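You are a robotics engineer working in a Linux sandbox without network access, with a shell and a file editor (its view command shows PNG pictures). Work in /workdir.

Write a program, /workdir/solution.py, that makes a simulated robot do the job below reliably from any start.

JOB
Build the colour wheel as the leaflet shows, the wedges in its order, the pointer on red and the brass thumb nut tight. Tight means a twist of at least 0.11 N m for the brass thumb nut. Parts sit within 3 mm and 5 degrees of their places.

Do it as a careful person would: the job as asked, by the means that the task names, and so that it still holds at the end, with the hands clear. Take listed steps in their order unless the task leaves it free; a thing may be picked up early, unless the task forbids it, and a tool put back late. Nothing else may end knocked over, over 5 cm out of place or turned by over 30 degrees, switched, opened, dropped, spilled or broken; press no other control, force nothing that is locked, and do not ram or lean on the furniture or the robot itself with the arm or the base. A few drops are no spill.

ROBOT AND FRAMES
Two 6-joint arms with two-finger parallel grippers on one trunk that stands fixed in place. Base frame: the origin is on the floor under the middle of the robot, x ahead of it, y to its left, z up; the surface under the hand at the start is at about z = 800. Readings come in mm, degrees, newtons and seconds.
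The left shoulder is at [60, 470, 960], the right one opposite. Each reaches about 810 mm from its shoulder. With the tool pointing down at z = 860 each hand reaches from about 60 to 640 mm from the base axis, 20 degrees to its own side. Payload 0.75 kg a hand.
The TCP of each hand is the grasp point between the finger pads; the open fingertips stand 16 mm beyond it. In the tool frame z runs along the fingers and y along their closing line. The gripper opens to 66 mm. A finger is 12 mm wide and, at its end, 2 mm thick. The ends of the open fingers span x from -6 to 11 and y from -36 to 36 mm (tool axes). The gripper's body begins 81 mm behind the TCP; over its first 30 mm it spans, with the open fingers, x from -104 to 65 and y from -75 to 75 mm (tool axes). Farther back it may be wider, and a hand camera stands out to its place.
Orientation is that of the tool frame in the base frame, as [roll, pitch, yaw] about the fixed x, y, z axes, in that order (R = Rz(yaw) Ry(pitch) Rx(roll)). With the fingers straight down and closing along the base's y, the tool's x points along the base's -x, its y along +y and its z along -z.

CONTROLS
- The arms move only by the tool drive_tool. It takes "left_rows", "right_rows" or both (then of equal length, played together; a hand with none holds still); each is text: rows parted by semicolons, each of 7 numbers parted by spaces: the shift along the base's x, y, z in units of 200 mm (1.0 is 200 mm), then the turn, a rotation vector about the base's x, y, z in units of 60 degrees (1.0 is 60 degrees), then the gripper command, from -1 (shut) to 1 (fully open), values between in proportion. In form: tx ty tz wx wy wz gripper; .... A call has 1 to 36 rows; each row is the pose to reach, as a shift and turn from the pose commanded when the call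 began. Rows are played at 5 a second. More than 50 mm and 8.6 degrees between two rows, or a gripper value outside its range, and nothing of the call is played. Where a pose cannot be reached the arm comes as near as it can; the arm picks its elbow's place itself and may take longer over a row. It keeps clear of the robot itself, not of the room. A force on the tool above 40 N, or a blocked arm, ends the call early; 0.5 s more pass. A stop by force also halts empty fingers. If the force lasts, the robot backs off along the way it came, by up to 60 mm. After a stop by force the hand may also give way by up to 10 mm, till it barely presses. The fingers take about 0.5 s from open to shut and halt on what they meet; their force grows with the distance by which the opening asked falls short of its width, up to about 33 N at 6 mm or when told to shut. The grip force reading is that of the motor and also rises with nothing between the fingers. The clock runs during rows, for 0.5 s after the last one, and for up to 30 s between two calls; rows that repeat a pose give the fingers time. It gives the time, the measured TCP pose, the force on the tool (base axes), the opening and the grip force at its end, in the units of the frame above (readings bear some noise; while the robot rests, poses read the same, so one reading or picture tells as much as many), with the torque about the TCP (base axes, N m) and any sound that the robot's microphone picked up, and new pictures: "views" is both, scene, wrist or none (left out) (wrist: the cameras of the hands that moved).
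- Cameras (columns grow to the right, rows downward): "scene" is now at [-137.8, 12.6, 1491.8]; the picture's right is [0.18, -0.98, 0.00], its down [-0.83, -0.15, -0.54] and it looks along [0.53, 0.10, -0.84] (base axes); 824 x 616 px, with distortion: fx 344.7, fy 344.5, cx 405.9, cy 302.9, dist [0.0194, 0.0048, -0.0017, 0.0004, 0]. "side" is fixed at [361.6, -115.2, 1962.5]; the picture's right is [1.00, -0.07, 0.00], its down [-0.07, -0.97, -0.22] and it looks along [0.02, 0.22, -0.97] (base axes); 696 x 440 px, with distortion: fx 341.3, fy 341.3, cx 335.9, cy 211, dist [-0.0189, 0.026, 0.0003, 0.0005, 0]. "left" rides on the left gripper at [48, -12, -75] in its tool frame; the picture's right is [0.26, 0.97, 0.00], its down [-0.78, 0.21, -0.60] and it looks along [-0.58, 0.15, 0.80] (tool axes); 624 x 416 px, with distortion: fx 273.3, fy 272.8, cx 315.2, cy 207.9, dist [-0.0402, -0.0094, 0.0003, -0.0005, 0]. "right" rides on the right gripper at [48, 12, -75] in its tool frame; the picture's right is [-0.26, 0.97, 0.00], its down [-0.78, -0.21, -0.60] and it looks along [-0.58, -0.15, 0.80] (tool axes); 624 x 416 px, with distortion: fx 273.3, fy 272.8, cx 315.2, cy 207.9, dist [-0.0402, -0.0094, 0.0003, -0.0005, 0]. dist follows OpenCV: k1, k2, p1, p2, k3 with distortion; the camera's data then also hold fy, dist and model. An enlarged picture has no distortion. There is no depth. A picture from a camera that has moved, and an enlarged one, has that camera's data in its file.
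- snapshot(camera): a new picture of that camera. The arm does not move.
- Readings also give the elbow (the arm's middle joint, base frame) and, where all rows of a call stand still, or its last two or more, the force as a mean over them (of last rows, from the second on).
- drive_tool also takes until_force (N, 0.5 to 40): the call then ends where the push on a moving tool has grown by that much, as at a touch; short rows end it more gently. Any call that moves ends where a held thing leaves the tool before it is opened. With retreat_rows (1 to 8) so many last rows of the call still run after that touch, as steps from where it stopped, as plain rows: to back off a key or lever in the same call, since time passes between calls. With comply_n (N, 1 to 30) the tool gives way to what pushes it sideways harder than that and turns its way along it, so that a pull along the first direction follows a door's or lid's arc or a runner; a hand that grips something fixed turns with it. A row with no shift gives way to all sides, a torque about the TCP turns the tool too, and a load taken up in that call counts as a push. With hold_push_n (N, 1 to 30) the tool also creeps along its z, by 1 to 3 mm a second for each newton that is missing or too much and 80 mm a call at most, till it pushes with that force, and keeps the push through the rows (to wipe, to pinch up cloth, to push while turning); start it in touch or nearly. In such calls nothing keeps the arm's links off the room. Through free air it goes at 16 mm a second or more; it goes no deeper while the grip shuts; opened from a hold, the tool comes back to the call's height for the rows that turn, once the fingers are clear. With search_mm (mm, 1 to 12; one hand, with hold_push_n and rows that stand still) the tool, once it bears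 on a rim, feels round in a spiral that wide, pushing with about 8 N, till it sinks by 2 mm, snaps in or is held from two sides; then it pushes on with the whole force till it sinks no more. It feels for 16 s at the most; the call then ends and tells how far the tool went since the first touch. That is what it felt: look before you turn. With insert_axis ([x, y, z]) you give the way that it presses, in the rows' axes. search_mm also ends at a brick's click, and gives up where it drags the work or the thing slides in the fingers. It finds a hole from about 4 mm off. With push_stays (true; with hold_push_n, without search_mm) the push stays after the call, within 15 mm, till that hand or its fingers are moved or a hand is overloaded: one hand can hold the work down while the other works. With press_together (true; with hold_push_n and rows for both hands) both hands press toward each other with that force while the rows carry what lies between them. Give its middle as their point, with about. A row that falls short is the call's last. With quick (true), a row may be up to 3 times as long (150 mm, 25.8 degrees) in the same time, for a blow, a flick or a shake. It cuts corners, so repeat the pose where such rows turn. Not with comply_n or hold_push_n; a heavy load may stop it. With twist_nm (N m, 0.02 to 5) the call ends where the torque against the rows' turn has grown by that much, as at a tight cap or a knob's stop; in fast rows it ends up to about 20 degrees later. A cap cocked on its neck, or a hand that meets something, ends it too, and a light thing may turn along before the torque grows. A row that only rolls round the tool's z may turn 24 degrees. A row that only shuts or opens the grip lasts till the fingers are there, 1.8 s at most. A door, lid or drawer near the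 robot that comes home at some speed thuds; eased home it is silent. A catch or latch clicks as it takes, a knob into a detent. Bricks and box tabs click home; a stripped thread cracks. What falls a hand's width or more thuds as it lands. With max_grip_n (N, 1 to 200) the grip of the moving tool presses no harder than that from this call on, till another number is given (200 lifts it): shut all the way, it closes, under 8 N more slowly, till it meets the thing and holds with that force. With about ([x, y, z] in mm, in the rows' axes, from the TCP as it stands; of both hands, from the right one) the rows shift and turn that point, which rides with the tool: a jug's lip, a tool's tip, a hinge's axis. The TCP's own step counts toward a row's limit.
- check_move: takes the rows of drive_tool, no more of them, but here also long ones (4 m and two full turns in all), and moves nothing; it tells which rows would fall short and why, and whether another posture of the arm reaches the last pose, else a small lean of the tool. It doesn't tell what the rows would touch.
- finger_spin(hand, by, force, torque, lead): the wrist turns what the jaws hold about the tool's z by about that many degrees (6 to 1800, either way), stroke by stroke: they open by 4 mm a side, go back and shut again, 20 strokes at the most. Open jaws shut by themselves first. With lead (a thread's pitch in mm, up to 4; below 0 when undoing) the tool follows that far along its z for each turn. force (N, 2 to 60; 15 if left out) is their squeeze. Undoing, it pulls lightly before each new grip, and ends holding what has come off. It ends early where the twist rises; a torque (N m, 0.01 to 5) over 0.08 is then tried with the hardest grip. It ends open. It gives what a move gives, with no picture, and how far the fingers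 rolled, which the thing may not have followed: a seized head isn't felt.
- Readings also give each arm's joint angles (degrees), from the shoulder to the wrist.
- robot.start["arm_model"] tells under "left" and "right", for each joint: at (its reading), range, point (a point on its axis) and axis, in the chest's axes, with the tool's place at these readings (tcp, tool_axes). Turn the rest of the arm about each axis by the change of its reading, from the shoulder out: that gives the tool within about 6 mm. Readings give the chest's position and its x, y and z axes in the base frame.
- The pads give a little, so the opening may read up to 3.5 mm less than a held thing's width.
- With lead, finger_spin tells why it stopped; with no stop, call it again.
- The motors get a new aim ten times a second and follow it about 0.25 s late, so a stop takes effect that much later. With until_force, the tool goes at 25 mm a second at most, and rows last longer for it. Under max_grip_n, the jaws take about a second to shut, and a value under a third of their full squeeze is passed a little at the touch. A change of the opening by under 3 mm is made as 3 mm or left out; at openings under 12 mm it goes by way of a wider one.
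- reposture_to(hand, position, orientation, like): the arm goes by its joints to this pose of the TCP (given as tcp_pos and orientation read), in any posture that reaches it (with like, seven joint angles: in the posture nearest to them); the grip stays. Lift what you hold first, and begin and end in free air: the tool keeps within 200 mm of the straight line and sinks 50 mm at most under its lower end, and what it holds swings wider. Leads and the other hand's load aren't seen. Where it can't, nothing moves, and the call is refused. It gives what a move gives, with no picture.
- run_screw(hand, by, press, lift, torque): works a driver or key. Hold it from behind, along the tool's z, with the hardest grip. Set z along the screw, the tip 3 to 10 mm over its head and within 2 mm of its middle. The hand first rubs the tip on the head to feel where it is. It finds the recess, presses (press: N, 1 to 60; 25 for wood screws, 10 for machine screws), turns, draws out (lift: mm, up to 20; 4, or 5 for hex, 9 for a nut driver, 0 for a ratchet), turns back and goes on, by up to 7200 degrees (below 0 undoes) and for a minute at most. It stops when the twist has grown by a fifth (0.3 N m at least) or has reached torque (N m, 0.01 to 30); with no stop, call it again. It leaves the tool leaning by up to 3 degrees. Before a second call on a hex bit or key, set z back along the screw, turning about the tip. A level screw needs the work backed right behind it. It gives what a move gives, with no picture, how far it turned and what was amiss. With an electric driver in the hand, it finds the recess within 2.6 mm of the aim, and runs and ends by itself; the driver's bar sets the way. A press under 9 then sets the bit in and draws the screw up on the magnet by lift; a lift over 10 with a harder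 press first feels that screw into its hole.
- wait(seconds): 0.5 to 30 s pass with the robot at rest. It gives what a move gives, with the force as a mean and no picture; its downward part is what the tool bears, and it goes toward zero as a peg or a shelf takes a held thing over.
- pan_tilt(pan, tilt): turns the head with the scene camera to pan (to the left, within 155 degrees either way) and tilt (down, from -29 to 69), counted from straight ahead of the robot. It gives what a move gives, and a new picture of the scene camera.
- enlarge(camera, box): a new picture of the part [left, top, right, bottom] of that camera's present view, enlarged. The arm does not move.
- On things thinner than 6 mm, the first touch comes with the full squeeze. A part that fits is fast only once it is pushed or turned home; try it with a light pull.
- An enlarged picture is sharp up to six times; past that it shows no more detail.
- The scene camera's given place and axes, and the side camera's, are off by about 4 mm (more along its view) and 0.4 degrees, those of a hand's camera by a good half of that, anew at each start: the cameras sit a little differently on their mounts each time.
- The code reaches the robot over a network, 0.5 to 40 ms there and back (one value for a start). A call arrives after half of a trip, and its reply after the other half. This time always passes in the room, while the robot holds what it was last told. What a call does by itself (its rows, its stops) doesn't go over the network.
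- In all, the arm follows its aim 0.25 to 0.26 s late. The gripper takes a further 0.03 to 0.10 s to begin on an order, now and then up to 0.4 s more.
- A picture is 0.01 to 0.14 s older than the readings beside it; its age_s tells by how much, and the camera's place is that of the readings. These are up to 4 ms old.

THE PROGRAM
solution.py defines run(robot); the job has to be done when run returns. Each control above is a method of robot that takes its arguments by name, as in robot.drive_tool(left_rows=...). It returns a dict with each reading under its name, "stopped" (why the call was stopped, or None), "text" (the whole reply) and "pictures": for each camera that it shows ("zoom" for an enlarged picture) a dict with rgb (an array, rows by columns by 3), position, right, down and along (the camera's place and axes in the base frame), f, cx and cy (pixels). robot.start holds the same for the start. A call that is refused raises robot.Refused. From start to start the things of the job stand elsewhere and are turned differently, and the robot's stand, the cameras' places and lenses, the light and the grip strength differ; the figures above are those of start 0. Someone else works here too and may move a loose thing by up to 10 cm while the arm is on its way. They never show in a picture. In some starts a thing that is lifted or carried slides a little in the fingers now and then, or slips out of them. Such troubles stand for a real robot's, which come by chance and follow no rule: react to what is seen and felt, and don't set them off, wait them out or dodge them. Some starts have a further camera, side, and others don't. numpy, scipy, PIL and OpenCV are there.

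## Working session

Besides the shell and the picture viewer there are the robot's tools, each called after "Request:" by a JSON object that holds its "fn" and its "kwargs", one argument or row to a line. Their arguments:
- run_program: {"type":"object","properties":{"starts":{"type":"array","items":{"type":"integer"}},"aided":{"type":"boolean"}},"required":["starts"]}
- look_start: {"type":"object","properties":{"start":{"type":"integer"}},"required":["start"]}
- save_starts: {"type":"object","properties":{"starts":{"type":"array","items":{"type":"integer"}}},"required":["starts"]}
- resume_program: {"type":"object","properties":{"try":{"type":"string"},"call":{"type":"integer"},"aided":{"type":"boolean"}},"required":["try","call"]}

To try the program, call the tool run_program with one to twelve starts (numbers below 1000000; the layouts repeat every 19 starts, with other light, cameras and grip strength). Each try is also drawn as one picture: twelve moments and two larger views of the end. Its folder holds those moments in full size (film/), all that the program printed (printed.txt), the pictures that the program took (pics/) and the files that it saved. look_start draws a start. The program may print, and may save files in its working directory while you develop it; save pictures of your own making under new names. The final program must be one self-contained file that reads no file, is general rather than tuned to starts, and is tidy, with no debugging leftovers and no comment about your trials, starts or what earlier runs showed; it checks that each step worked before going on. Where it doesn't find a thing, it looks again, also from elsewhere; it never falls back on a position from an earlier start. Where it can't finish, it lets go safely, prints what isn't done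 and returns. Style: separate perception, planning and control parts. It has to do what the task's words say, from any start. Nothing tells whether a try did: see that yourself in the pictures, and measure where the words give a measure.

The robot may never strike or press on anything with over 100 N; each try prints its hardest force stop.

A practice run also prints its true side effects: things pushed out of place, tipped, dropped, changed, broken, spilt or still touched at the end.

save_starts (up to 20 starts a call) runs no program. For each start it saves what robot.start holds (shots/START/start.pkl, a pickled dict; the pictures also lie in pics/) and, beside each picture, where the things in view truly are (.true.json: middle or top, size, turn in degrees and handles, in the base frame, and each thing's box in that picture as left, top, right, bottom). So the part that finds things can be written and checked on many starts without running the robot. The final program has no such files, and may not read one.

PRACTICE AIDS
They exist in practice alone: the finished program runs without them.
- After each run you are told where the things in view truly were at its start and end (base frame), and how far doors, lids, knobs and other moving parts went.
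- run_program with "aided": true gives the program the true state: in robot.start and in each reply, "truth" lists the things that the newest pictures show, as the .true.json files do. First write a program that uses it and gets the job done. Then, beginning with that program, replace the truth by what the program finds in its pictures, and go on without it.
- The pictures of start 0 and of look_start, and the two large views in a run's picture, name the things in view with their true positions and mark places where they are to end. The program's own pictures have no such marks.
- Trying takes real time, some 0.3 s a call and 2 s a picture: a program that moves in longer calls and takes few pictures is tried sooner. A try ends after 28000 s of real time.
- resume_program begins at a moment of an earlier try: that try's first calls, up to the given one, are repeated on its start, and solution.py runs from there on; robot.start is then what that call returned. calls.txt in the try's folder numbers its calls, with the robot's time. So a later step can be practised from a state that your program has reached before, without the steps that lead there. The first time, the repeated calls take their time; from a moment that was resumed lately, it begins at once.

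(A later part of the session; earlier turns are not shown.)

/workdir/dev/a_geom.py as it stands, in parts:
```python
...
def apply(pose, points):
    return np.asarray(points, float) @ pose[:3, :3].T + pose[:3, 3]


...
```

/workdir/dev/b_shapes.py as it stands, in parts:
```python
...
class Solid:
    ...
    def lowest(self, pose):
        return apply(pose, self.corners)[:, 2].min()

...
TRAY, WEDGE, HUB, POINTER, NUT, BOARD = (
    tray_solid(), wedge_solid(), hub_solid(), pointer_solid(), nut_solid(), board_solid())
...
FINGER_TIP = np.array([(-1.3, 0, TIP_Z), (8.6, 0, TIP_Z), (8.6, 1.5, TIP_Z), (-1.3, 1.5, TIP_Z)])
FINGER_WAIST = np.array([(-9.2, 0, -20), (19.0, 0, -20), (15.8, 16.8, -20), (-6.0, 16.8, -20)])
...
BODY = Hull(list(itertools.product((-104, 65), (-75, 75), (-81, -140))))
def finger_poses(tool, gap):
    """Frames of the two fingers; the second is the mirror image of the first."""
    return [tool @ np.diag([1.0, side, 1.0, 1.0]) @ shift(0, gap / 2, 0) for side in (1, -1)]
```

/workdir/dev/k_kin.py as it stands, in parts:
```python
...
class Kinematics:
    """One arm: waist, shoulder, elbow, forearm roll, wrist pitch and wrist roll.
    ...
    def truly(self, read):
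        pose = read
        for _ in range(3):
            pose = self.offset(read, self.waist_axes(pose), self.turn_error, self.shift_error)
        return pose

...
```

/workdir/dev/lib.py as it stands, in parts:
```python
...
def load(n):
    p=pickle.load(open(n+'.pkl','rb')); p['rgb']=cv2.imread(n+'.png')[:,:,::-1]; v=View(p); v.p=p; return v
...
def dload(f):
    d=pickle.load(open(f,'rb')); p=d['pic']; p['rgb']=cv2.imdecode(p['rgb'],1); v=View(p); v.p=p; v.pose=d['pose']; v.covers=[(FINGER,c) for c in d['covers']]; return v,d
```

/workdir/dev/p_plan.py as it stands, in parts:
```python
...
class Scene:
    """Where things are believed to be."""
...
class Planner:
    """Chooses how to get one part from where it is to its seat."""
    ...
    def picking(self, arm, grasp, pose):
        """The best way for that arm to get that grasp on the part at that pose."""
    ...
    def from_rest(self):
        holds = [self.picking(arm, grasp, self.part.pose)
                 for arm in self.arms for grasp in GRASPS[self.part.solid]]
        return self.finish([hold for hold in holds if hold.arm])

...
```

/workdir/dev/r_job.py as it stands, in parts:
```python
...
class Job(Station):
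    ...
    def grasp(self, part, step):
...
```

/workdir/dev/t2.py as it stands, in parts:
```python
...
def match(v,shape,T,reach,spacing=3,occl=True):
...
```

```bash
cd /workdir/runs/015_start4; python3 ../../dev/mont.py /workdir/v/m.png 3 620 d114_*.jpg d115_*.jpg d124_*.jpg d145_*.jpg d146_*.jpg d147_*.jpg; cat ../../dev/mont.py; python3 - <<'E'
import json,glob
for f in glob.glob('/workdir/shots/4/pics/*scene.true.json')+glob.glob('/workdir/shots/4/*scene*.true.json'):
    d=json.load(open(f)); print(f)
    for t in (d if isinstance(d,list) else d.get('things',d)): print({k:v for k,v in t.items() if k!='box'})
E
```

```text
import sys,cv2,numpy as np
out=sys.argv[1]; cols=int(sys.argv[2]); w=int(sys.argv[3]); ims=[]
for f in sys.argv[4:]:
    im=cv2.imread(f)
    if im is None: print('missing',f); continue
    im=cv2.resize(im,(w,int(im.shape[0]*w/im.shape[1])),interpolation=cv2.INTER_AREA); cv2.putText(im,f.split('/')[-1][:-4],(4,16),0,.5,(0,255,255),1); ims.append(im)
h=max(i.shape[0] for i in ims); ims=[np.pad(i,((0,h-i.shape[0]),(0,0),(0,0))) for i in ims]
while len(ims)%cols: ims.append(ims[0]*0)
cv2.imwrite(out,np.vstack([np.hstack(ims[i:i+cols]) for i in range(0,len(ims),cols)]))
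/workdir/shots/4/pics/000_scene.true.json
{'name': 'colour wheel base', 'centre': [516.0, -30.0, 843.0], 'size': [192.0, 192.0, 68.0], 'yaw': -90.0, 'tilt': 0, 'foot_top_z': [809.0, 877.0]}
{'name': 'red wedge', 'centre': [540.0, -448.0, 816.0], 'size': [47.0, 70.0, 22.0], 'yaw': 34.0, 'tilt': 13, 'foot_top_z': [796.0, 836.0]}
{'name': 'orange wedge', 'centre': [437.0, 134.0, 820.0], 'size': [47.0, 70.0, 22.0], 'yaw': -78.0, 'tilt': 0, 'foot_top_z': [809.0, 831.0]}
{'name': 'yellow wedge', 'centre': [639.0, 118.0, 821.0], 'size': [47.0, 70.0, 22.0], 'yaw': 87.0, 'tilt': 2, 'foot_top_z': [808.0, 833.0]}
{'name': 'green wedge', 'centre': [471.0, -180.0, 820.0], 'size': [47.0, 70.0, 22.0], 'yaw': 170.0, 'tilt': 0, 'foot_top_z': [809.0, 831.0]}
{'name': 'teal wedge', 'centre': [539.0, 129.0, 820.0], 'size': [47.0, 70.0, 22.0], 'yaw': 0.0, 'tilt': 0, 'foot_top_z': [809.0, 831.0]}
{'name': 'blue wedge', 'centre': [421.0, -358.0, 820.0], 'size': [47.0, 70.0, 22.0], 'yaw': 37.0, 'tilt': 0, 'foot_top_z': [809.0, 831.0]}
{'name': 'purple wedge', 'centre': [471.0, 230.0, 820.0], 'size': [47.0, 70.0, 22.0], 'yaw': -10.0, 'tilt': 0, 'foot_top_z': [809.0, 831.0]}
{'name': 'pink wedge', 'centre': [566.0, -178.0, 820.0], 'size': [47.0, 70.0, 22.0], 'yaw': 170.0, 'tilt': 0, 'foot_top_z': [809.0, 831.0]}
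{'name': 'grey hub', 'centre': [625.0, 358.0, 823.0], 'size': [50.0, 50.0, 28.0], 'yaw': 41.0, 'tilt': 0, 'foot_top_z': [809.0, 837.0]}
{'name': 'white pointer', 'centre': [629.0, -339.0, 814.0], 'size': [30.0, 100.0, 10.0], 'yaw': 164.0, 'tilt': 27, 'foot_top_z': [797.0, 831.0]}
{'name': 'brass thumb nut', 'centre': [641.0, 266.0, 812.0], 'size': [28.0, 28.0, 16.0], 'yaw': -64.0, 'tilt': 3, 'foot_top_z': [803.0, 821.0]}
{'name': 'colour wheel work board', 'centre': [516.0, -30.0, 804.0], 'size': [800.0, 224.0, 9.0], 'yaw': -90.0, 'tilt': 0, 'foot_top_z': [800.0, 809.0]}
```

View /workdir/v/m.png

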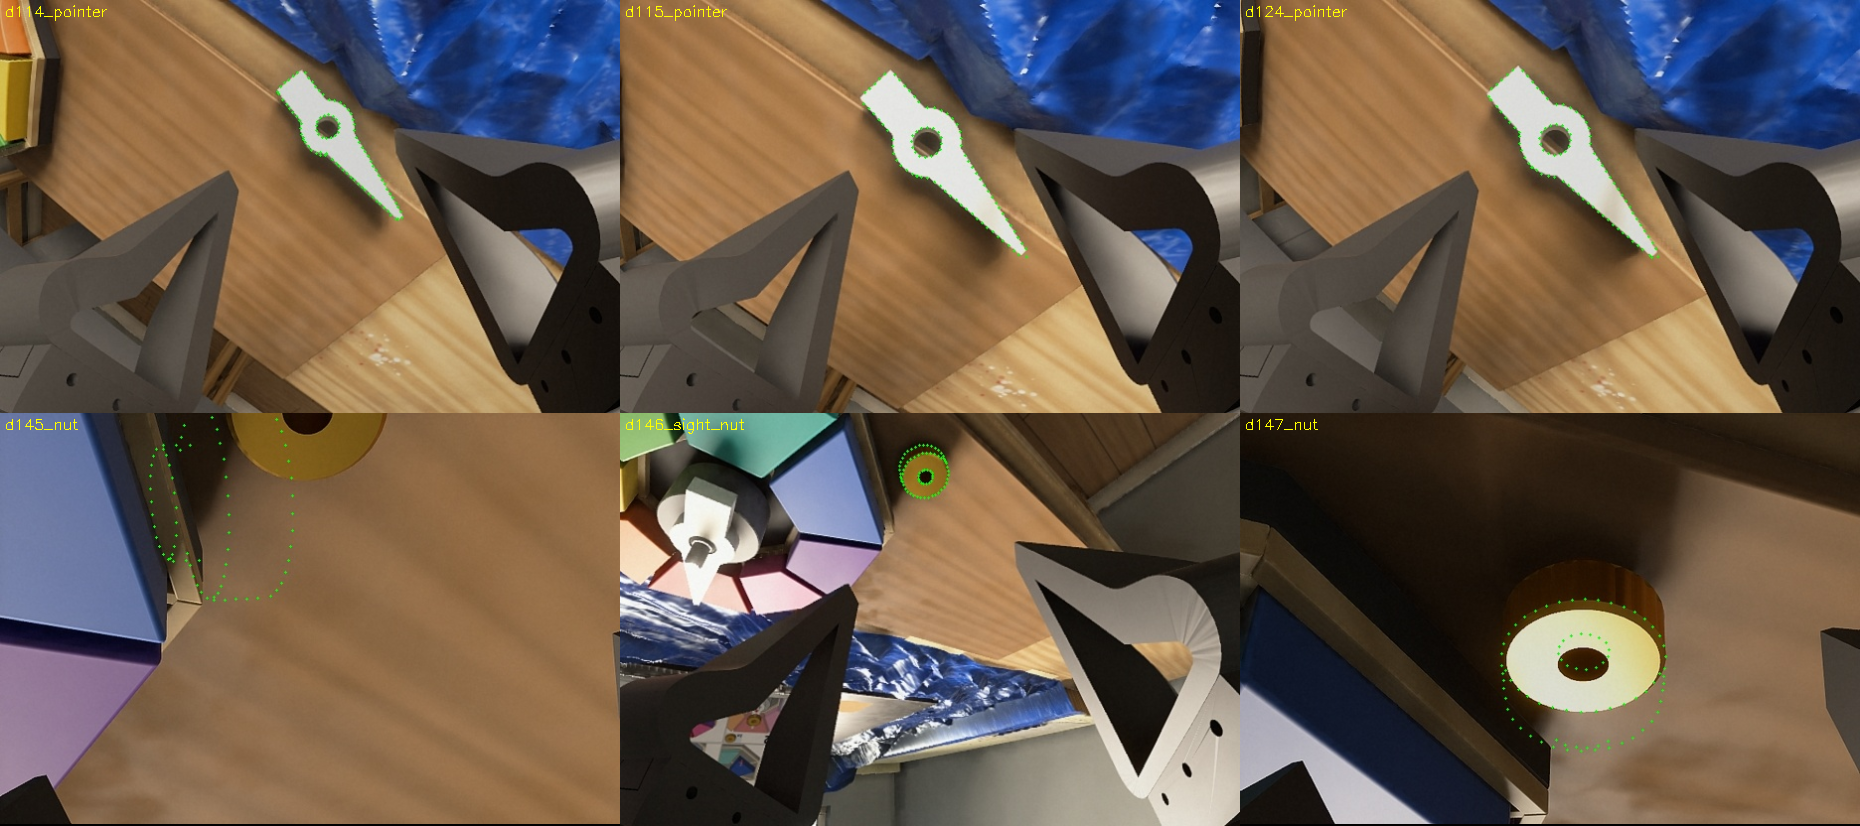

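```bash
cd /workdir/runs/015_start0; grep -n -E "STOP|TROUBLE|== plan|SEAT|SOUND|END" log.txt | cut -c1-150 | sed -n 14,75p; n=$(grep -n "plan pink" log.txt | head -1 | cut -d: -f1); sed -n "$n,+45p" log.txt | cut -c1-170
```

```text
111:== plan teal left 0.1  seat
122:48 SEAT teal 0.78/0.78 off 1.7 [-1.4 -0.   0.9] [-0.6  0.4  0.3]
124:== plan blue right 2.5 take lean 36 gap 65 seat
127:== plan blue right 1.9 take lean 28 gap 65 seat
134:== plan blue right 1.1  seat
145:59 SEAT blue 0.89/0.89 off 0.5 [-0.1 -0.1  0.6] [ 0.7 -0.2  0.5]
147:== plan purple left 0.1 take lean 2 gap 65 seat
154:== plan purple left 0.1  seat
165:68 SEAT purple 0.75/0.75 off 1.6 [-0.3 -0.7 -0.6] [-1.5  1.3 -0.1]
167:== plan pink right 2.9 take lean 11 gap 65 spot [333.9 -62.1 820. ] tilt 0
174:== plan pink right 2.6  spot [333.9 -62.1 820. ] tilt 0
176:== plan pink left 0.5 take lean 10 gap 65 seat
183:== plan pink left 0.1  seat
193:TROUBLE the pink wedge did not go into its pocket
202:== plan pink left 0.2  seat
213:86 SEAT pink 0.92/0.92 off 6.2 [ 2.9 -0.2  7.7] [ 1.5 -1.6  1. ]
215:== plan pink left 0.1 take lean 1 gap 65 seat
222:== plan pink left 0.8  seat
232:TROUBLE the pink wedge did not go into its pocket
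241:== plan pink left 0.8  seat
251:TROUBLE the pink wedge did not go into its pocket
260:== plan pink left 2.1  spot [492.5 326.3 820. ] tilt 0
262:== plan pink left 0.1 take lean 0 gap 65 seat
270:== plan pink left 0.1  seat
280:TROUBLE the pink wedge did not go into its pocket
289:== plan pink left 0.1  seat
299:TROUBLE the pink wedge did not go into its pocket
308:== plan pink left 0.1  seat
318:TROUBLE the pink wedge did not go into its pocket
327:== plan pink left 0.1  seat
338:128 SEAT pink 1.00/1.00 off 1.4 [-0.6  0.5  2.7] [-0.1 -1.4  0.6]
341:130 SEAT red 0.87/0.87 off 1.1 [ 0.8 -0.6 -0.4] [-0.1  1.5 -0.1]
342:131 SEAT orange 0.93/0.93 off 1.0 [ 0.8  0.4 -0. ] [ 0.3  0.4 -0.4]
343:132 SEAT yellow 0.88/0.88 off 0.8 [ 0.2 -0.7  1.1] [ 0.9  0.1 -0.9]
344:133 SEAT green 0.98/0.98 off 1.5 [ 0.3  0.7 -0.7] [ 1.4 -1.1 -0.9]
345:134 SEAT teal 0.93/0.93 off 1.3 [ 1.6 -0.3  1.5] [-0.6 -1.   0.9]
346:135 SEAT blue 0.96/0.96 off 0.8 [-0.2 -0.9 -1.2] [-0.8 -0.8  0.7]
347:136 SEAT purple 0.97/0.97 off 0.8 [ 0.  -1.1 -0.4] [-0.5  0.4 -0.2]
348:137 SEAT pink 0.86/0.86 off 1.9 [-0.8 -0.7  1. ] [-1.3  0.8 -0.8]
350:== plan hub left 0.0 take lean 1 gap 66 seat
357:== plan hub left 0.0  seat
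368:146 SEAT hub 1.00/1.00 off 0.2 [-0.7 -0.1  2.9] [-0.1 -0.6 -0.4]
370:== plan pointer right 2.7 take lean 23 gap 48 seat
377:== plan pointer right 1.0  seat
380:TROUBLE the pointer is not held so that it reaches its place
387:== plan pointer right 1.3  seat
398:159 SEAT pointer 0.90/0.90 off 2.0 [ 0.3 -0.1  2.7] [-1.3 -0.4  0.1]
400:== plan nut left 2.2 take lean 26 gap 46 seat
403:== plan nut left 2.6 take lean 25 gap 46 seat
410:== plan nut left 1.7  seat
420:170 SEAT nut 0.78/0.78 off 0.2 [ 0.2 -0.1  8.2] [ 0.  -0.2 -0.2]
425:172 SEAT nut 0.77/0.77 off 0.2 [0.1 0.2 6.1] [-0.1 -0.1 -0.2]
430:174 SEAT nut 0.77/0.77 off 0.2 [-0.1  0.2  5.3] [-0.2 -0.3 -0.2]
435:176 SEAT nut 0.78/0.78 off 0.2 [-0.1  0.2  4.8] [-0.  -0.3 -0.2]
440:178 SEAT nut 0.79/0.79 off 0.8 [-0.6  0.7  2.4] [-0.2 -0.  -0.2]
445:180 SEAT nut 0.78/0.78 off 0.1 [-0.   0.1  2.2] [-0.2 -0.2 -0.2]
450:182 SEAT nut 0.79/0.79 off 0.2 [-0.2  0.2  1.3] [-0.  -0.3 -0.2]
453:   STOP 520 drive_tool stopped in row 9 (left hand): the torque grew by the amount asked; the commanded pose is now the measured one
456:184 SEAT nut 0.75/0.75 off 0.7 [-0.8  0.   0.3] [-0.1  0.  -0.2]
461:186 SEAT red 0.86/0.88 off 1.4 [ 0.4 -0.3 -1.2] [-0.2  1.9 -0. ]
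462:187 SEAT orange 0.93/0.93 off 0.5 [ 0.2  0.5 -0.5] [-0.   0.7 -0.4]
463:188 SEAT yellow 0.97/0.97 off 0.5 [ 0.1 -0.7  0.8] [ 0.5 -0.1 -0.4]
== plan pink right 2.9 take lean 11 gap 65 spot [333.9 -62.1 820. ] tilt 0
69 part pink 1.00/1.00 [517.6 -93.3 824.4] tilt 3.3 [ 0.5 -2.8  1.8] [-0.3  4.5 -0.1]
70 part pink 1.00/1.00 [517.7 -92.9 822.9] tilt 2.4 [ 0.1  0.5 -1.5] [ 1.  -0.9 -0.2]
   at [ 0.2 -0.7  2.6] [-0.2 -0.4 -0.3] F [10.5, 9.7, -3.9]
   shut 45.6 47.0 33.7
71 held 0.97/0.97 46 [ 2.2 -0.8 18.4] [-0.5 -0.8  3.1] [ 1.9 -0.8  0.4] gap 45.6
CHECKPOINT 189 place t 354.7 cpu 17
== plan pink right 2.6  spot [333.9 -62.1 820. ] tilt 0
CHECKPOINT 195 <lambda> t 372.2 cpu 17
== plan pink left 0.5 take lean 10 gap 65 seat
72 part pink 0.99/0.99 [336.9 -60.8 820.4] tilt 1.1 [3.  1.4 0.4] [ 1.1  0.1 -0.6]
73 part pink 0.97/0.97 [337.1 -61.  820. ] tilt 1.2 [ 0.2 -0.2 -0.4] [0.  0.4 0.1]
   at [-0.4  0.8 -0.3] [ 0.   0.2 -0. ] F [-0.5, 0.2, 3.4]
   shut 45.6 47.0 33.3
74 held 0.81/0.81 61 [ 3.3  0.7 15.3] [-1.2  0.7 -0. ] [ 0.7 -2.5  0.7] gap 45.6
CHECKPOINT 204 place t 392.1 cpu 17
== plan pink left 0.1  seat
75 held 0.75/0.75 58 [ 4.5  0.4 20.4] [ 1.2 -0.3  5.1] [0.1 0.  0. ] gap 45.6
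76 tray l 0.82 72 [-0.5  1.  -1.2] [ 0.4  0.6 -0. ] t 396.2
   at [ 0.2  1.1 -1.5] [0.3 0.1 0.1] F [-2.3, 3.2, 2.4]
77 held 0.79/0.79 61 [ 4.3  0.4 20.5] [-0.2 -0.   0.1] [-0.9  0.7 -0.3] gap 45.6
78 tray l 0.85 51 [ 0.4 -0.3  0.2] [0.2 0.2 0.5] t 398.5
   at [ 0.  -0.9 -0.2] [-0.1  0.1 -0.3] F [5.9, -6.0, -4.3]
   at [ 0.3 -0.6  3.1] [-0.4 -0.1  0.1] F [1.7, -1.6, 6.9]
   at [3.5 2.5 2.8] [-0.2 -0.4  0.3] F [4.9, -0.7, 7.1]
   at [3.6 1.  8.6] [-0.2 -0.8  0.2] F [-8.9, 7.4, 6.5]
TROUBLE the pink wedge did not go into its pocket
CHECKPOINT 212 recover t 406.8 cpu 18
79 held 0.65/0.65 50 [ 4.3  0.5 19.6] [-0.   0.1 -0.8] [-0.1  1.8 -0.5] gap 45.6
80 wheel 0.69 458 [411.6  81.2 826.7] yaw 0.4
board [413.   85.8 804.4] 0.18714816742346865 0.6538730027543833
survey hub 0.98 [467.5 253.9 831.4] 1
survey pointer 0.74 [ 384.9 -234.7  808.8] 3
survey nut 0.80 [535.2 444.1 814.9] 47
CHECKPOINT 220 place t 414.5 cpu 22
== plan pink left 0.2  seat
81 held 0.74/0.74 58 [ 4.4  0.5 20. ] [0.1 0.  0.3] [ 0.  -3.8  0.7] gap 45.6
82 tray l 0.81 72 [-2.2  0.2 -0.1] [-0.1 -0.  -0.6] t 424.5
   at [-0.3  0.3  0.3] [-0.  -0.2 -0.2] F [-8.6, 8.4, 0.0]
83 held 0.79/0.79 61 [ 4.3  0.5 20. ] [-0.1 -0.   0. ] [-0.5  0.7 -0.3] gap 45.6
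84 tray l 0.86 55 [-0.2 -0.1  0.2] [-0.1  0.1  0.1] t 427.1
   at [ 0.6 -0.4 -0.6] [ 0.2 -0.1  0.1] F [12.4, -11.8, -3.0]
   at [0.7 0.1 2.3] [-0.3 -0.3 -0. ] F [3.1, -5.3, 11.2]
   at [2.7 1.9 2.5] [0.2 0.  0.2] F [-6.1, 8.9, 3.6]
   at [2.7 0.7 7.4] [-0.1 -0.9 -0. ] F [-12.4, 10.6, 12.0]
85 tray l 0.75 139 [ 0.4 -1.8 -0.4] [-0.  -1.  -0.6] t 440.6
```

```bash
cd /workdir; python3 - <<'E'
import json,glob
for s in range(19):
    d=json.load(open('/workdir/shots/%d/pics/000_scene.true.json'%s)); T={t['name']:t for t in (d if isinstance(d,list) else d.get('things',d))}
    b=T.get('colour wheel work board'); w=T['colour wheel base']
    off=[(n.replace(' wedge','').split()[-1],t['tilt'],round(t['centre'][0]-b['centre'][0]),round(t['centre'][1]-b['centre'][1])) for n,t in T.items() if 'colour' not in n and t['tilt']>2]
    print(s,b['centre'],b['yaw'],b['size'][:2],w['centre'],w['yaw'],len(T),off)
E
```

```text
0 [407.0, 76.0, 804.0] -90.0 [800.0, 224.0] [407.0, 76.0, 843.0] -90.0 13 [('blue', 12, -7, -412), ('nut', 51, 121, 359)]
1 [516.0, -130.0, 804.0] -90.0 [800.0, 224.0] [516.0, -130.0, 843.0] -90.0 13 [('pointer', 28, 45, -410), ('nut', 37, 122, 333)]
2 [416.0, -80.0, 804.0] -90.0 [800.0, 224.0] [416.0, -80.0, 843.0] -90.0 13 [('yellow', 13, 113, 423), ('pointer', 9, 106, -410)]
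3 [366.0, -80.0, 804.0] -90.0 [800.0, 224.0] [402.0, -78.0, 843.0] -89.0 13 [('purple', 8, 118, 365), ('hub', 15, 28, 414)]
4 [516.0, -30.0, 804.0] -90.0 [800.0, 224.0] [516.0, -30.0, 843.0] -90.0 13 [('red', 13, 24, -418), ('pointer', 27, 113, -309), ('nut', 3, 125, 296)]
5 [466.0, 70.0, 804.0] -90.0 [800.0, 224.0] [466.0, 70.0, 843.0] -90.0 13 [('pointer', 28, 54, -406)]
6 [366.0, 20.0, 804.0] -90.0 [800.0, 224.0] [366.0, 20.0, 843.0] -90.0 13 []
7 [316.0, -80.0, 804.0] -90.0 [800.0, 224.0] [316.0, -80.0, 843.0] -90.0 13 [('blue', 10, -39, -417), ('hub', 17, 95, 409)]
8 [465.0, 60.0, 804.0] -90.0 [800.0, 224.0] [465.0, 60.0, 843.0] -90.0 13 [('hub', 8, 117, 386), ('nut', 11, -101, 410)]
9 [466.0, -30.0, 804.0] -90.0 [800.0, 224.0] [466.0, -30.0, 843.0] -90.0 13 [('red', 13, 97, -405), ('hub', 6, 129, 361)]
10 [417.0, -135.0, 804.0] -89.0 [800.0, 224.0] [417.0, -135.0, 843.0] -89.0 13 [('hub', 7, 117, 339)]
11 [466.0, -130.0, 804.0] -90.0 [800.0, 224.0] [466.0, -130.0, 843.0] -90.0 13 [('yellow', 5, 124, 242), ('pink', 4, 129, -193)]
12 [466.0, -30.0, 804.0] -90.0 [800.0, 224.0] [466.0, -30.0, 843.0] -90.0 13 [('pink', 6, 116, -165), ('pointer', 11, 122, -277), ('nut', 28, 118, 203)]
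13 [516.0, -30.0, 804.0] -90.0 [800.0, 224.0] [516.0, -30.0, 843.0] -90.0 13 [('red', 5, 130, -162), ('nut', 90, 123, 312)]
14 [416.0, -30.0, 804.0] -90.0 [800.0, 224.0] [416.0, -30.0, 843.0] -90.0 13 [('red', 10, 116, -171), ('green', 13, 56, -412), ('hub', 20, 17, 406)]
15 [466.0, -80.0, 804.0] -90.0 [800.0, 224.0] [466.0, -80.0, 843.0] -90.0 13 [('teal', 7, 119, 231), ('blue', 14, -45, -404), ('purple', 19, 29, 403), ('hub', 8, 119, 386), ('pointer', 20, 79, -426)]
16 [466.0, 20.0, 804.0] -90.0 [800.0, 224.0] [466.0, 20.0, 843.0] -90.0 13 [('red', 17, 5, -410), ('pointer', 7, 81, -421)]
17 [316.0, -30.0, 804.0] -90.0 [800.0, 224.0] [316.0, -30.0, 843.0] -90.0 13 [('red', 18, 67, -410), ('teal', 5, 126, 345), ('hub', 13, -81, 418)]
18 [366.0, 70.0, 804.0] -90.0 [800.0, 224.0] [366.0, 70.0, 843.0] -90.0 13 [('red', 5, 129, -218), ('yellow', 5, 125, 401)]
```

```bash
cd /workdir/runs; cat > ../dev/s1.py <<'E'
import sys,re,glob
for run in sys.argv[1:]:
  for f in sorted(glob.glob('/workdir/runs/%s/log.txt'%run)):
    L=open(f).read().split('\n'); print(f.split('/')[-2])
    for i,l in enumerate(L):
        m=re.match(r'== plan (\w+) (\w+) \S+  seat',l)
        if m and m.group(1) not in('hub','pointer','nut'):
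            blk=[]
            for k in L[i+1:]:
                if k.startswith('CHECKPOINT'): break
                blk.append(k)
            ats=[re.match(r'\s+at (\[.*?\])',k).group(1) for k in blk if k.startswith('   at')]
            hs=[re.search(r'held \S+ \d+ (\[.*?\])',k).group(1) for k in blk if ' held ' in k and re.search(r'held \S+ \d+ (\[.*?\])',k)]
            end=[k for k in blk if 'SEAT' in k or 'TROUBLE' in k]
            print(' %-6s %s'%(m.group(1),m.group(2)[0]),hs[-1:] ,' '.join(ats[2:]),'|',re.sub(r'^\d+ SEAT \w+ ','',end[0])[:62] if end else '')
E
python3 ../dev/s1.py '015_*'
```

```text
015_start0
 red    r ['[ 1.5 -0.4 13.5]'] [-0.3 -0.2  2.6] [0.7 0.2 1.9] [1.  0.5 3.2] | 0.98/0.98 off 1.2 [-0.1  0.2  1.4] [ 1.1 -0.7  0.1]
 orange l ['[ 3.9  0.5 19.4]'] [ 0.8 -0.5  3.2] [ 1.  -1.2  2.5] [-0.1 -0.7  2.8] | 0.91/0.91 off 1.2 [ 0.3 -0.2  2.5] [ 0.  -0.1 -0.5]
 yellow l ['[ 1.9  0.5 12.3]'] [-0.1 -1.2  2.1] [ 1.  -1.6  2.7] [ 0.7 -0.5  2.4] | 0.93/0.93 off 1.0 [-0.5 -0.4 -0.3] [-0.1  0.3 -0.8]
 green  l ['[ 4.9  0.9 13.1]'] [ 0.5 -0.2  1.4] [-1.7 -2.9  1. ] [-0.2 -0.2  1.6] | 0.98/0.98 off 1.5 [ 0.1  1.2 -0.2] [1.5 0.8 0.1]
 teal   l ['[ 4.5  0.1 14.7]'] [-0.1  0.4  1.7] [-1.  -0.5  1.9] [0.  0.4 2.4] | 0.78/0.78 off 1.7 [-1.4 -0.   0.9] [-0.6  0.4  0.3]
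 blue   r ['[ 1.6  0.3 14.5]'] [-0.2  0.4  1.8] [-2.5  1.1  1.9] [0.  0.4 3.7] | 0.89/0.89 off 0.5 [-0.1 -0.1  0.6] [ 0.7 -0.2  0.5]
 purple l ['[ 4.7  0.  19.1]'] [-0.2  0.3  1.6] [0.7 3.  1.9] [ 0.1 -0.4  2.8] | 0.75/0.75 off 1.6 [-0.3 -0.7 -0.6] [-1.5  1.3 -0.1]
 pink   l ['[ 4.3  0.4 20.5]'] [ 0.3 -0.6  3.1] [3.5 2.5 2.8] [3.6 1.  8.6] | TROUBLE the pink wedge did not go into its pocket
 pink   l ['[ 4.3  0.5 20. ]'] [0.7 0.1 2.3] [2.7 1.9 2.5] [2.7 0.7 7.4] | 0.92/0.92 off 6.2 [ 2.9 -0.2  7.7] [ 1.5 -1.6  1. ]
 pink   l ['[ 2.5  0.4 12.5]'] [ 0.8 -0.2  4.6] [4.1 2.7 4.4] [4.  1.9 8.3] | TROUBLE the pink wedge did not go into its pocket
 pink   l ['[ 2.6  0.3 12.1]'] [-0.3  0.6  5.8] [3.3 2.1 5.7] [3.9 0.9 8.4] | TROUBLE the pink wedge did not go into its pocket
 pink   l ['[ 3.3  0.4 15.9]'] [0.5 0.1 3. ] [3.6 2.9 2.8] [3.8 1.  9.1] | TROUBLE the pink wedge did not go into its pocket
 pink   l ['[ 3.5  0.3 15.7]'] [0.5 0.  3.2] [3.8 3.4 2.1] [3.9 1.8 8.5] | TROUBLE the pink wedge did not go into its pocket
 pink   l ['[ 3.5  0.3 15.4]'] [0.1 0.  1.9] [3.3 3.  1.5] [3.9 1.1 8.5] | TROUBLE the pink wedge did not go into its pocket
 pink   l ['[ 3.5  0.3 15.1]'] [-0.1 -0.1  3.5] [1.6 1.4 3.1] [ 1.2 -0.2  7.2] | 1.00/1.00 off 1.4 [-0.6  0.5  2.7] [-0.1 -1.4  0.6]
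015_start17
 red    r ['[ 4.8 -0.3 14. ]'] [0.1 0.5 1.5] [ 2.  -0.2  1.8] [-0.1  0.8  2.7] | 0.87/0.87 off 1.2 [-0.6 -0.7  0.5] [-0.7  0.1  0. ]
 orange r ['[ 3.4  0.4 13.7]'] [0.6 1.2 0.6] [ 1.1 -2.4  0.3] [0.1 0.5 3.8] | 0.91/0.91 off 2.0 [-0.4  1.1  0. ] [1.7 1.4 0.2]
 yellow l ['[ 3.2 -0.3 14.6]'] [-0.2 -0.1  1.9] [ 0.  -0.8  1.8] [ 1.1 -0.4  3.1] | 0.94/0.94 off 0.9 [0.5 0.4 0.5] [ 0.2 -0.5  0.2]
 green  r ['[ 6.  -0.2 14.7]'] [-0.5  1.3  0.8] [-1.5 -1.1  0.7] [-0.3 -0.5  2. ] | 0.89/0.89 off 1.2 [-0.7 -0.3  0.2] [-0.7 -0.1  0.2]
 teal   l ['[ 5.4  0.6 15. ]'] [-0.3 -0.9  3.1] [-2.8 -2.4  2.6] [-0.  -1.2  2.6] | 0.87/0.87 off 1.9 [-0.4  0.7  0.7] [-0.7  0.4 -0.8]
 blue   r ['[ 3.  -0.5 14.3]'] [-0.3  0.3  2.9] [-1.   1.1  1.6] [-1.2 -0.2  2.2] | 0.90/0.90 off 1.4 [ 0.9 -0.3  0.8] [ 1.1 -1.   0. ]
 purple l ['[ 3.4 -0.3 14.1]'] [0.1 0.1 1.7] [0.3 0.8 0.3] [-0.1  0.2  1.8] | 0.93/0.93 off 1.7 [ 0.5  0.2 -0.5] [-2.   1.4 -0.8]
 pink   r ['[ 3.5 -0.  14.2]'] [0.4 0.9 3.4] [1.2 1.9 3.1] [0.3 2.1 3.2] | 0.99/0.99 off 1.5 [-0.5  0.7  2. ] [ 0.  -0.1 -1.1]
015_start2
 red    r ['[ 5.8 -0.3 13.4]'] [-1.6 -0.7  0.6] [1.  0.3 1.4] [0.8 0.6 1.4] | 0.91/0.91 off 0.6 [0.1 0.2 1.4] [ 0.6 -0.6 -0. ]
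 orange r ['[ 3.1  0.4 14.3]'] [0.3 0.2 0.9] [ 3.2 -3.1 -0.1] [ 2.6 -1.5  4.8] | 0.89/0.89 off 5.7 [2.6 3.4 3.1] [ 0.5 -1.1 -0.9]
 orange r ['[ 4.8  0.5 13.6]'] [-0.7 -0.6  1.2] [ 1.  -1.2  0.9] [-1.3 -0.5  1.8] | 0.95/0.95 off 1.3 [-0.7  0.5 -1.1] [-0.5 -0.2  0. ]
 yellow r ['[ 3.3 -0.3 24.6]'] [ 0.7 -0.1  1.5] [-0.1 -1.5 -0.2] [-0.2 -0.4  2. ] | 0.95/0.95 off 1.2 [-0.3  0.8  0.3] [ 0.1 -0.4  0.1]
 green  r ['[ 4.1 -0.3 14.7]'] [1.2 0.1 4.5] [-1.  -1.9  1.7] [-0.3 -0.8  4.3] | 0.93/0.93 off 1.1 [-0.3  0.6  0.8] [-0.8 -0.1 -0.3]
 teal   r ['[ 3.2  0.1 14.9]'] [ 0.3 -0.   2.2] [-0.5  1.2  1.9] [0.2 1.5 3.4] | 0.92/0.92 off 2.0 [-0.2  1.4  0.2] [ 0.8  0.7 -0.6]
 blue   r []  | TROUBLE the right arm stopped early: stopped in row 15 (right 
 blue   r ['[ 4.6 -0.7 14. ]'] [-0.4 -0.5  1.7] [-2.9  2.3  1.4] [-1.   1.1  2.3] | 0.92/0.92 off 0.8 [ 0.2 -0.5  0.3] [ 0.1 -0.7  0. ]
 purple l ['[ 1.1  0.8 15.4]'] [0.7 0.3 3.5] [0.5 0.5 0.7] [-0.2 -0.5  0.6] | 1.00/1.00 off 1.0 [-0.6 -0.2  0.4] [ 0.5 -0.6  0.4]
 pink   r ['[ 4.6 -0.5 14.6]'] [-0.3  0.1  1.9] [0.7 1.6 2.6] [0.4 1.1 2.6] | 0.98/0.98 off 1.9 [-0.7  0.8  2.8] [-0.7 -0.7  0.6]
015_start4
 red    r ['[ 8.  -0.3 14.4]'] [-0.1  0.   0.7] [ 2.1 -0.   0.7] [ 1.3 -0.4  0.7] | 0.87/0.87 off 2.2 [-1.3 -0.5  0.3] [-1.  -0.4 -1. ]
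 orange r ['[10.9  0.  19.7]'] [-0.4  0.5  1.2] [ 1.5 -0.9  1.2] [ 0.7 -0.3  1.4] | 0.91/0.91 off 1.8 [ 0.   1.5 -0.5] [-0.3  1.2  0.6]
 yellow r ['[-1.  -0.6 14.7]'] [0.  0.6 3.4] [ 1.4 -2.2  3.3] [-0.7  1.1  3. ] | 1.00/1.00 off 0.8 [-0.2 -0.4  1.2] [ 0.6 -0.4  0. ]
 green  r ['[ 3.  -0.4 11.8]'] [-0.4 -0.3  5.8] [-0.4 -1.4  0.7] [-0.1 -1.1  3.3] | 0.98/0.98 off 0.8 [-0.3  0.  -0.5] [ 1.1  0.1 -0.4]
 teal   l ['[ 1.  -0.2 14.9]'] [0.1 1.1 0.9] [-1.7  0.2  0.3] [-0.9  0.3  2.2] | 0.99/0.99 off 0.8 [ 0.5 -0.  -0.2] [0.8 0.2 0.3]
 blue   r ['[ 5.4 -0.7 15.6]'] [ 1.4 -0.5  0.4] [-1.   1.5  0.1] [0.5 0.5 2.9] | 0.98/0.98 off 1.4 [-0.4  0.5 -0.1] [-1.4  0.2 -0.6]
 purple l ['[ 1.1  0.3 15.2]'] [0.6 0.8 1.1] [0.4 1.4 0.4] [-0.2  0.5  1.4] | 1.00/1.00 off 0.8 [-0.4  0.4  0.1] [-0.3 -0.5  0. ]
 pink   l ['[ 7.2  0.2 14.3]'] [ 0.2 -0.7  0.2] [2.4 1.3 0.6] [0.6 0.4 0.9] | 0.96/0.96 off 1.8 [-0.8 -0.6  0.3] [ 0.2 -0.2  0.3]
015_start6
 red    r ['[ 1.8 -0.4 17.1]'] [-0.1  1.2  1.4] [ 1.1 -0.2  2.1] [0.  0.1 1.9] | 0.91/0.91 off 2.0 [-1.  -1.1  0. ] [-1.   0.3 -0.4]
 orange l ['[ 2.4  0.8 13.7]'] [-0.3 -0.7  2.1] [ 0.4 -1.4  2.5] [ 0.3 -0.5  2.8] | 0.97/0.97 off 1.7 [-0.6  0.8  1.7] [ 0.6  0.  -0.5]
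 yellow l ['[ 3.6  0.  14. ]'] [0.5 0.3 4.9] [-0.2 -0.6  5.3] [ 0.2 -1.   5. ] | 0.96/0.96 off 0.4 [ 0.  -0.  -0.2] [ 0.7 -0.1  0.3]
 green  r ['[ 3.5 -0.5 12.8]'] [-0.1 -0.2  1.5] [-1.1 -0.9  0.6] [-0.4 -0.1  1.7] | 0.94/0.94 off 1.3 [-0.8 -0.5 -0.4] [-1.   0.2 -0. ]
 teal   l ['[ 1.5 -0.1 14.3]'] [-0.2  0.4  1.6] [-2.9 -0.1  1.8] [-0.3 -0.5  2.9] | 0.85/0.85 off 1.1 [-0.1  0.2  1. ] [-2.7  1.8 -0.5]
 blue   r ['[ 3.9 -0.6 15.1]'] [-0.4 -0.6  1.5] [-2.1  1.1  1.1] [-0.1  0.9  2.9] | 0.97/0.97 off 1.0 [-0.5 -0.3 -0.1] [-1.8  0.7 -0.1]
 purple l ['[ 3.9  0.4 15.1]'] [ 1.3 -0.8  1.8] [0.5 1.9 2. ] [-0.5 -0.5  3.3] | 0.93/0.93 off 1.3 [-1.1 -0.1  0.2] [-1.4  0.2 -0.2]
 pink   l ['[ 5.2  0.4 15.2]'] [-0.5 -0.9  1.1] [1.9 2.  1.3] [0.5 1.1 2.5] | 0.94/0.94 off 1.8 [0.2 1.6 3. ] [ 0.5 -0.5  0.1]
015_start7
 red    r ['[ 3.5 -0.4 13.8]'] [-0.9  0.7  1. ] [0.8 1.  1.3] [0.5 0.5 1.3] | 0.77/0.77 off 1.5 [-1.   0.3  1.2] [-0.7 -0.4 -0.1]
 orange r ['[ 5.6  0.1 13.7]'] [0.2 0.9 2.3] [ 3.4 -2.6  1.8] [-0.  -1.7  2.2] | 0.95/0.95 off 1.3 [0.1 0.6 0.5] [1.4 1.5 0. ]
 yellow r ['[ 3.4 -0.5 13.4]'] [-0.4 -0.5  2.4] [ 1.  -1.   1.3] [ 1.2 -0.6  3.4] | 0.92/0.92 off 1.3 [-0.9  0.3  1.3] [-0.8  0.1  0.1]
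 green  r ['[ 4.2 -0.3 12. ]'] [-0.7 -0.3  2.7] [-0.4 -1.9  1.4] [ 0.5 -1.   4.8] | 0.91/0.91 off 1.3 [-0.6  0.5  0.4] [-1.3 -0.  -0. ]
 teal   l ['[ 1.9  0.1 16.4]'] [-0.5  0.3  1.6] [-1.8 -0.5  1.2] [ 0.2 -0.7  1.4] | 0.84/0.84 off 1.1 [-0.8  0.5 -0. ] [-0.6  0.6 -0.3]
 blue   r ['[ 2.2 -0.7 12.8]'] [0.7 0.4 2.2] [-1.4  0.6  2.9] [-0.9  0.7  3. ] | 0.91/0.91 off 1.5 [0.3 0.1 2. ] [-2.   0.3 -0.1]
 purple l ['[ 3.2  0.6 10.4]'] [-0.  -1.   3.3] [0.6 1.1 1.3] [1.3 0.1 6. ] | 0.98/0.98 off 2.0 [-0.3  0.4  0.1] [-1.6 -1.1  1. ]
 pink   r ['[ 4.1 -0.5 15.6]'] [0.7 0.7 3.9] [0.6 2.1 4.2] [0.3 1.1 4.4] | 0.98/0.98 off 1.9 [-1.   0.2  2.3] [-0.2 -0.4  0.2]
```

```bash
cd /workdir/runs/015_start0; python3 ../../dev/mont.py /workdir/v/m.png 3 620 d077_*.jpg d078_*.jpg d084_*.jpg d086_*.jpg d080_*.jpg d128_*.jpg
```

```text
(no output)
```

View /workdir/v/m.png

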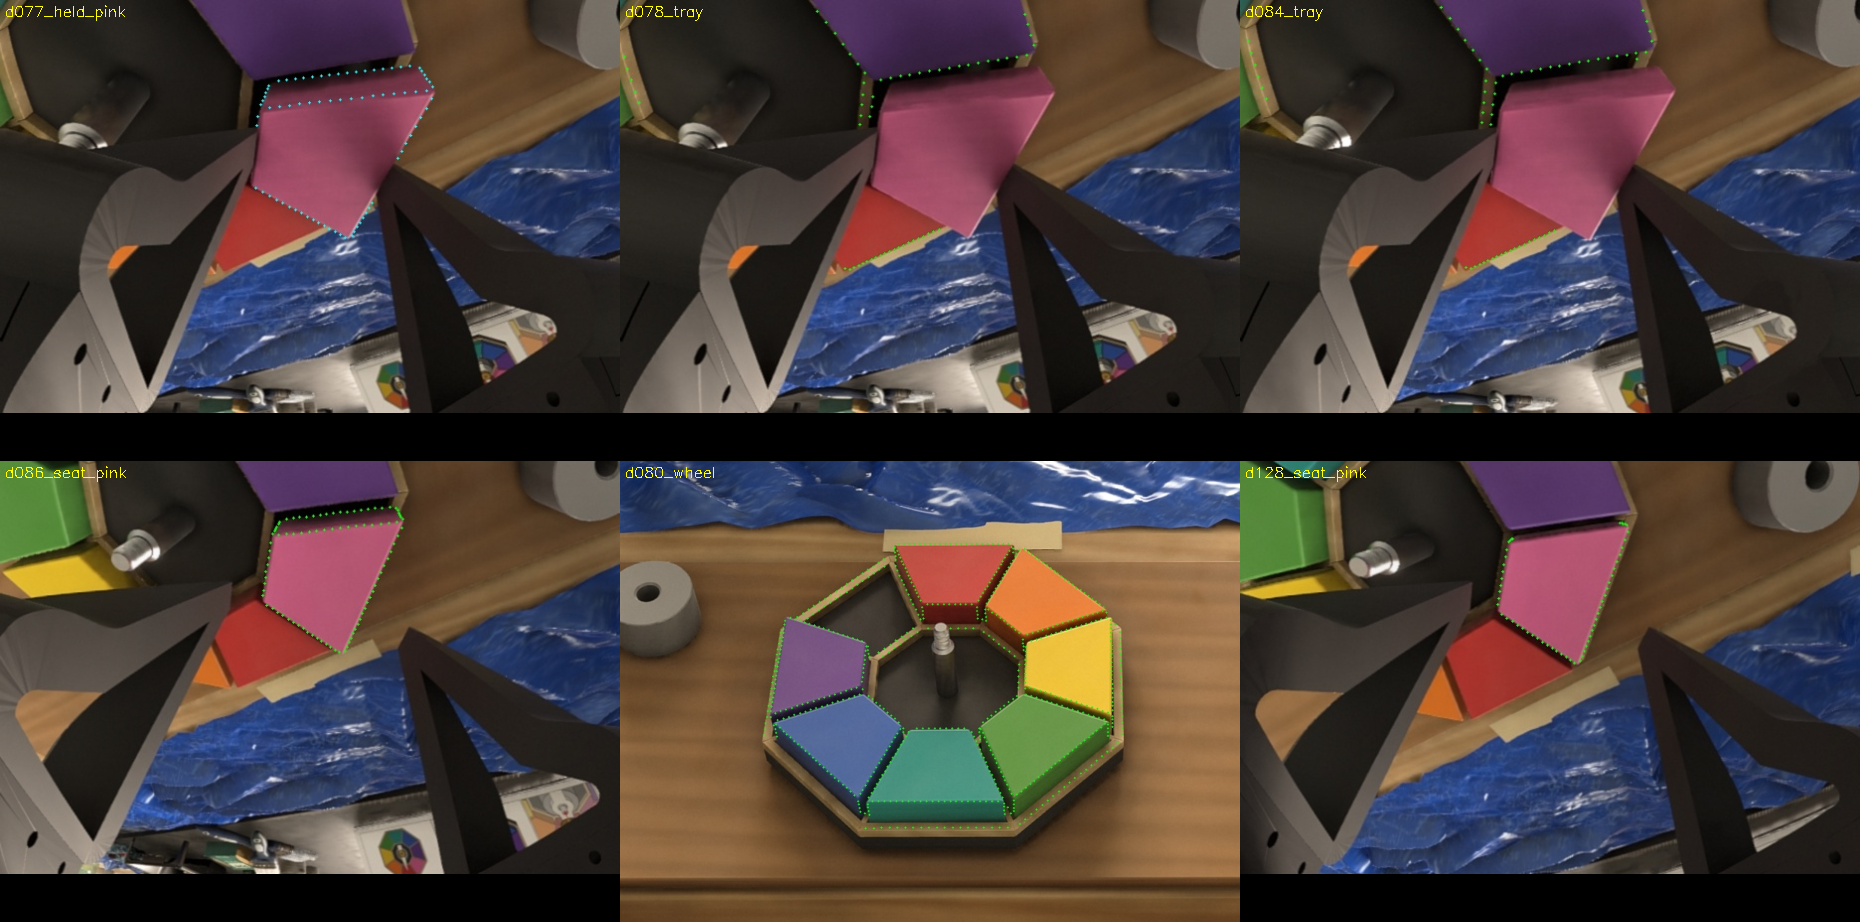

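```bash
cd /workdir/dev; cat >> lib.py <<'E'
class FakeArm: pass
def cload(run,n):
    st=pickle.load(open('/workdir/runs/%s/ck_%d.pkl'%(run,n),'rb')); sc=Scene()
    for p,(a,b) in zip(sc.parts,st['parts']): p.pose,p.on_tray=a,b
    sc.tray,sc.board=st['tray'],st['board']; arms=[]
    for d in st['arms']:
        a=FakeArm(); k=Kinematics.__new__(Kinematics); k.__dict__.update(d['kin']); a.__dict__.update(d); a.kin=k; a.tool=k.truly(a.read); arms.append(a)
    return sc,arms,st
E
cat > t15.py <<'E'
from lib import *
sc,arms,st=cload('015_start4',413); v,d=dload(glob.glob('/workdir/runs/015_start4/d124_*.pkl')[0])
p=sc.parts[-2]; s=Planner(sc,arms,p).from_rest(); p.pose=d['fit']
s=Planner(sc,arms,p).picking(s.arm,s.grasp,p.pose)
print(p.pose, s.take, s.gap, s.grasp.tool, sep='\n')
for f in finger_poses(s.take,s.gap): print(apply(f,FINGER_TIP), apply(f,FINGER_WAIST))
print('body',apply(s.take,BODY.corners)); print('board',sc.board[:3,3], 'lowest',POINTER.lowest(p.pose))
E
python3 t15.py; cd ../runs/015_start4; python3 ../../dev/mont.py /workdir/v/m.png 2 900 /workdir/shots/4/pics/000_scene.png leaflet.jpg
```

```text
[[  -0.08    0.84    0.54  630.51]
 [  -0.99   -0.12    0.05 -334.19]
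 [   0.11   -0.53    0.84  810.32]
 [   0.      0.      0.      1.  ]]
[[   0.66    0.75   -0.1   631.47]
 [   0.72   -0.58    0.37 -340.35]
 [   0.22   -0.32   -0.92  822.4 ]
 [   0.      0.      0.      1.  ]]
48.0
[[-0.74  0.42 -0.52  7.92]
 [ 0.35  0.91  0.24 -3.69]
 [ 0.57  0.   -0.82 10.43]
 [ 0.    0.    0.    1.  ]]
[[ 646.88 -349.2   799.57]
 [ 653.37 -342.05  801.75]
 [ 654.49 -342.92  801.27]
 [ 648.   -350.08  799.09]] [[ 645.48 -368.44  831.1 ]
 [ 663.96 -348.06  837.29]
 [ 674.43 -360.13  831.19]
 [ 660.14 -375.88  826.41]]
[[ 610.98 -321.32  814.98]
 [ 617.47 -314.16  817.16]
 [ 616.35 -313.29  817.64]
 [ 609.86 -320.45  815.47]] [[ 609.57 -340.55  846.51]
 [ 628.06 -320.17  852.7 ]
 [ 613.4  -312.73  857.39]
 [ 599.11 -328.48  852.6 ]]
body [[ 515.66 -402.28  898.27]
 [ 521.82 -424.38  952.63]
 [ 627.85 -489.42  850.11]
 [ 634.02 -511.52  904.47]
 [ 626.44 -280.16  935.37]
 [ 632.6  -302.26  989.72]
 [ 738.63 -367.3   887.21]
 [ 744.79 -389.4   941.56]]
board [528.77 -34.11 804.5 ] lowest 797.6286437857168
```

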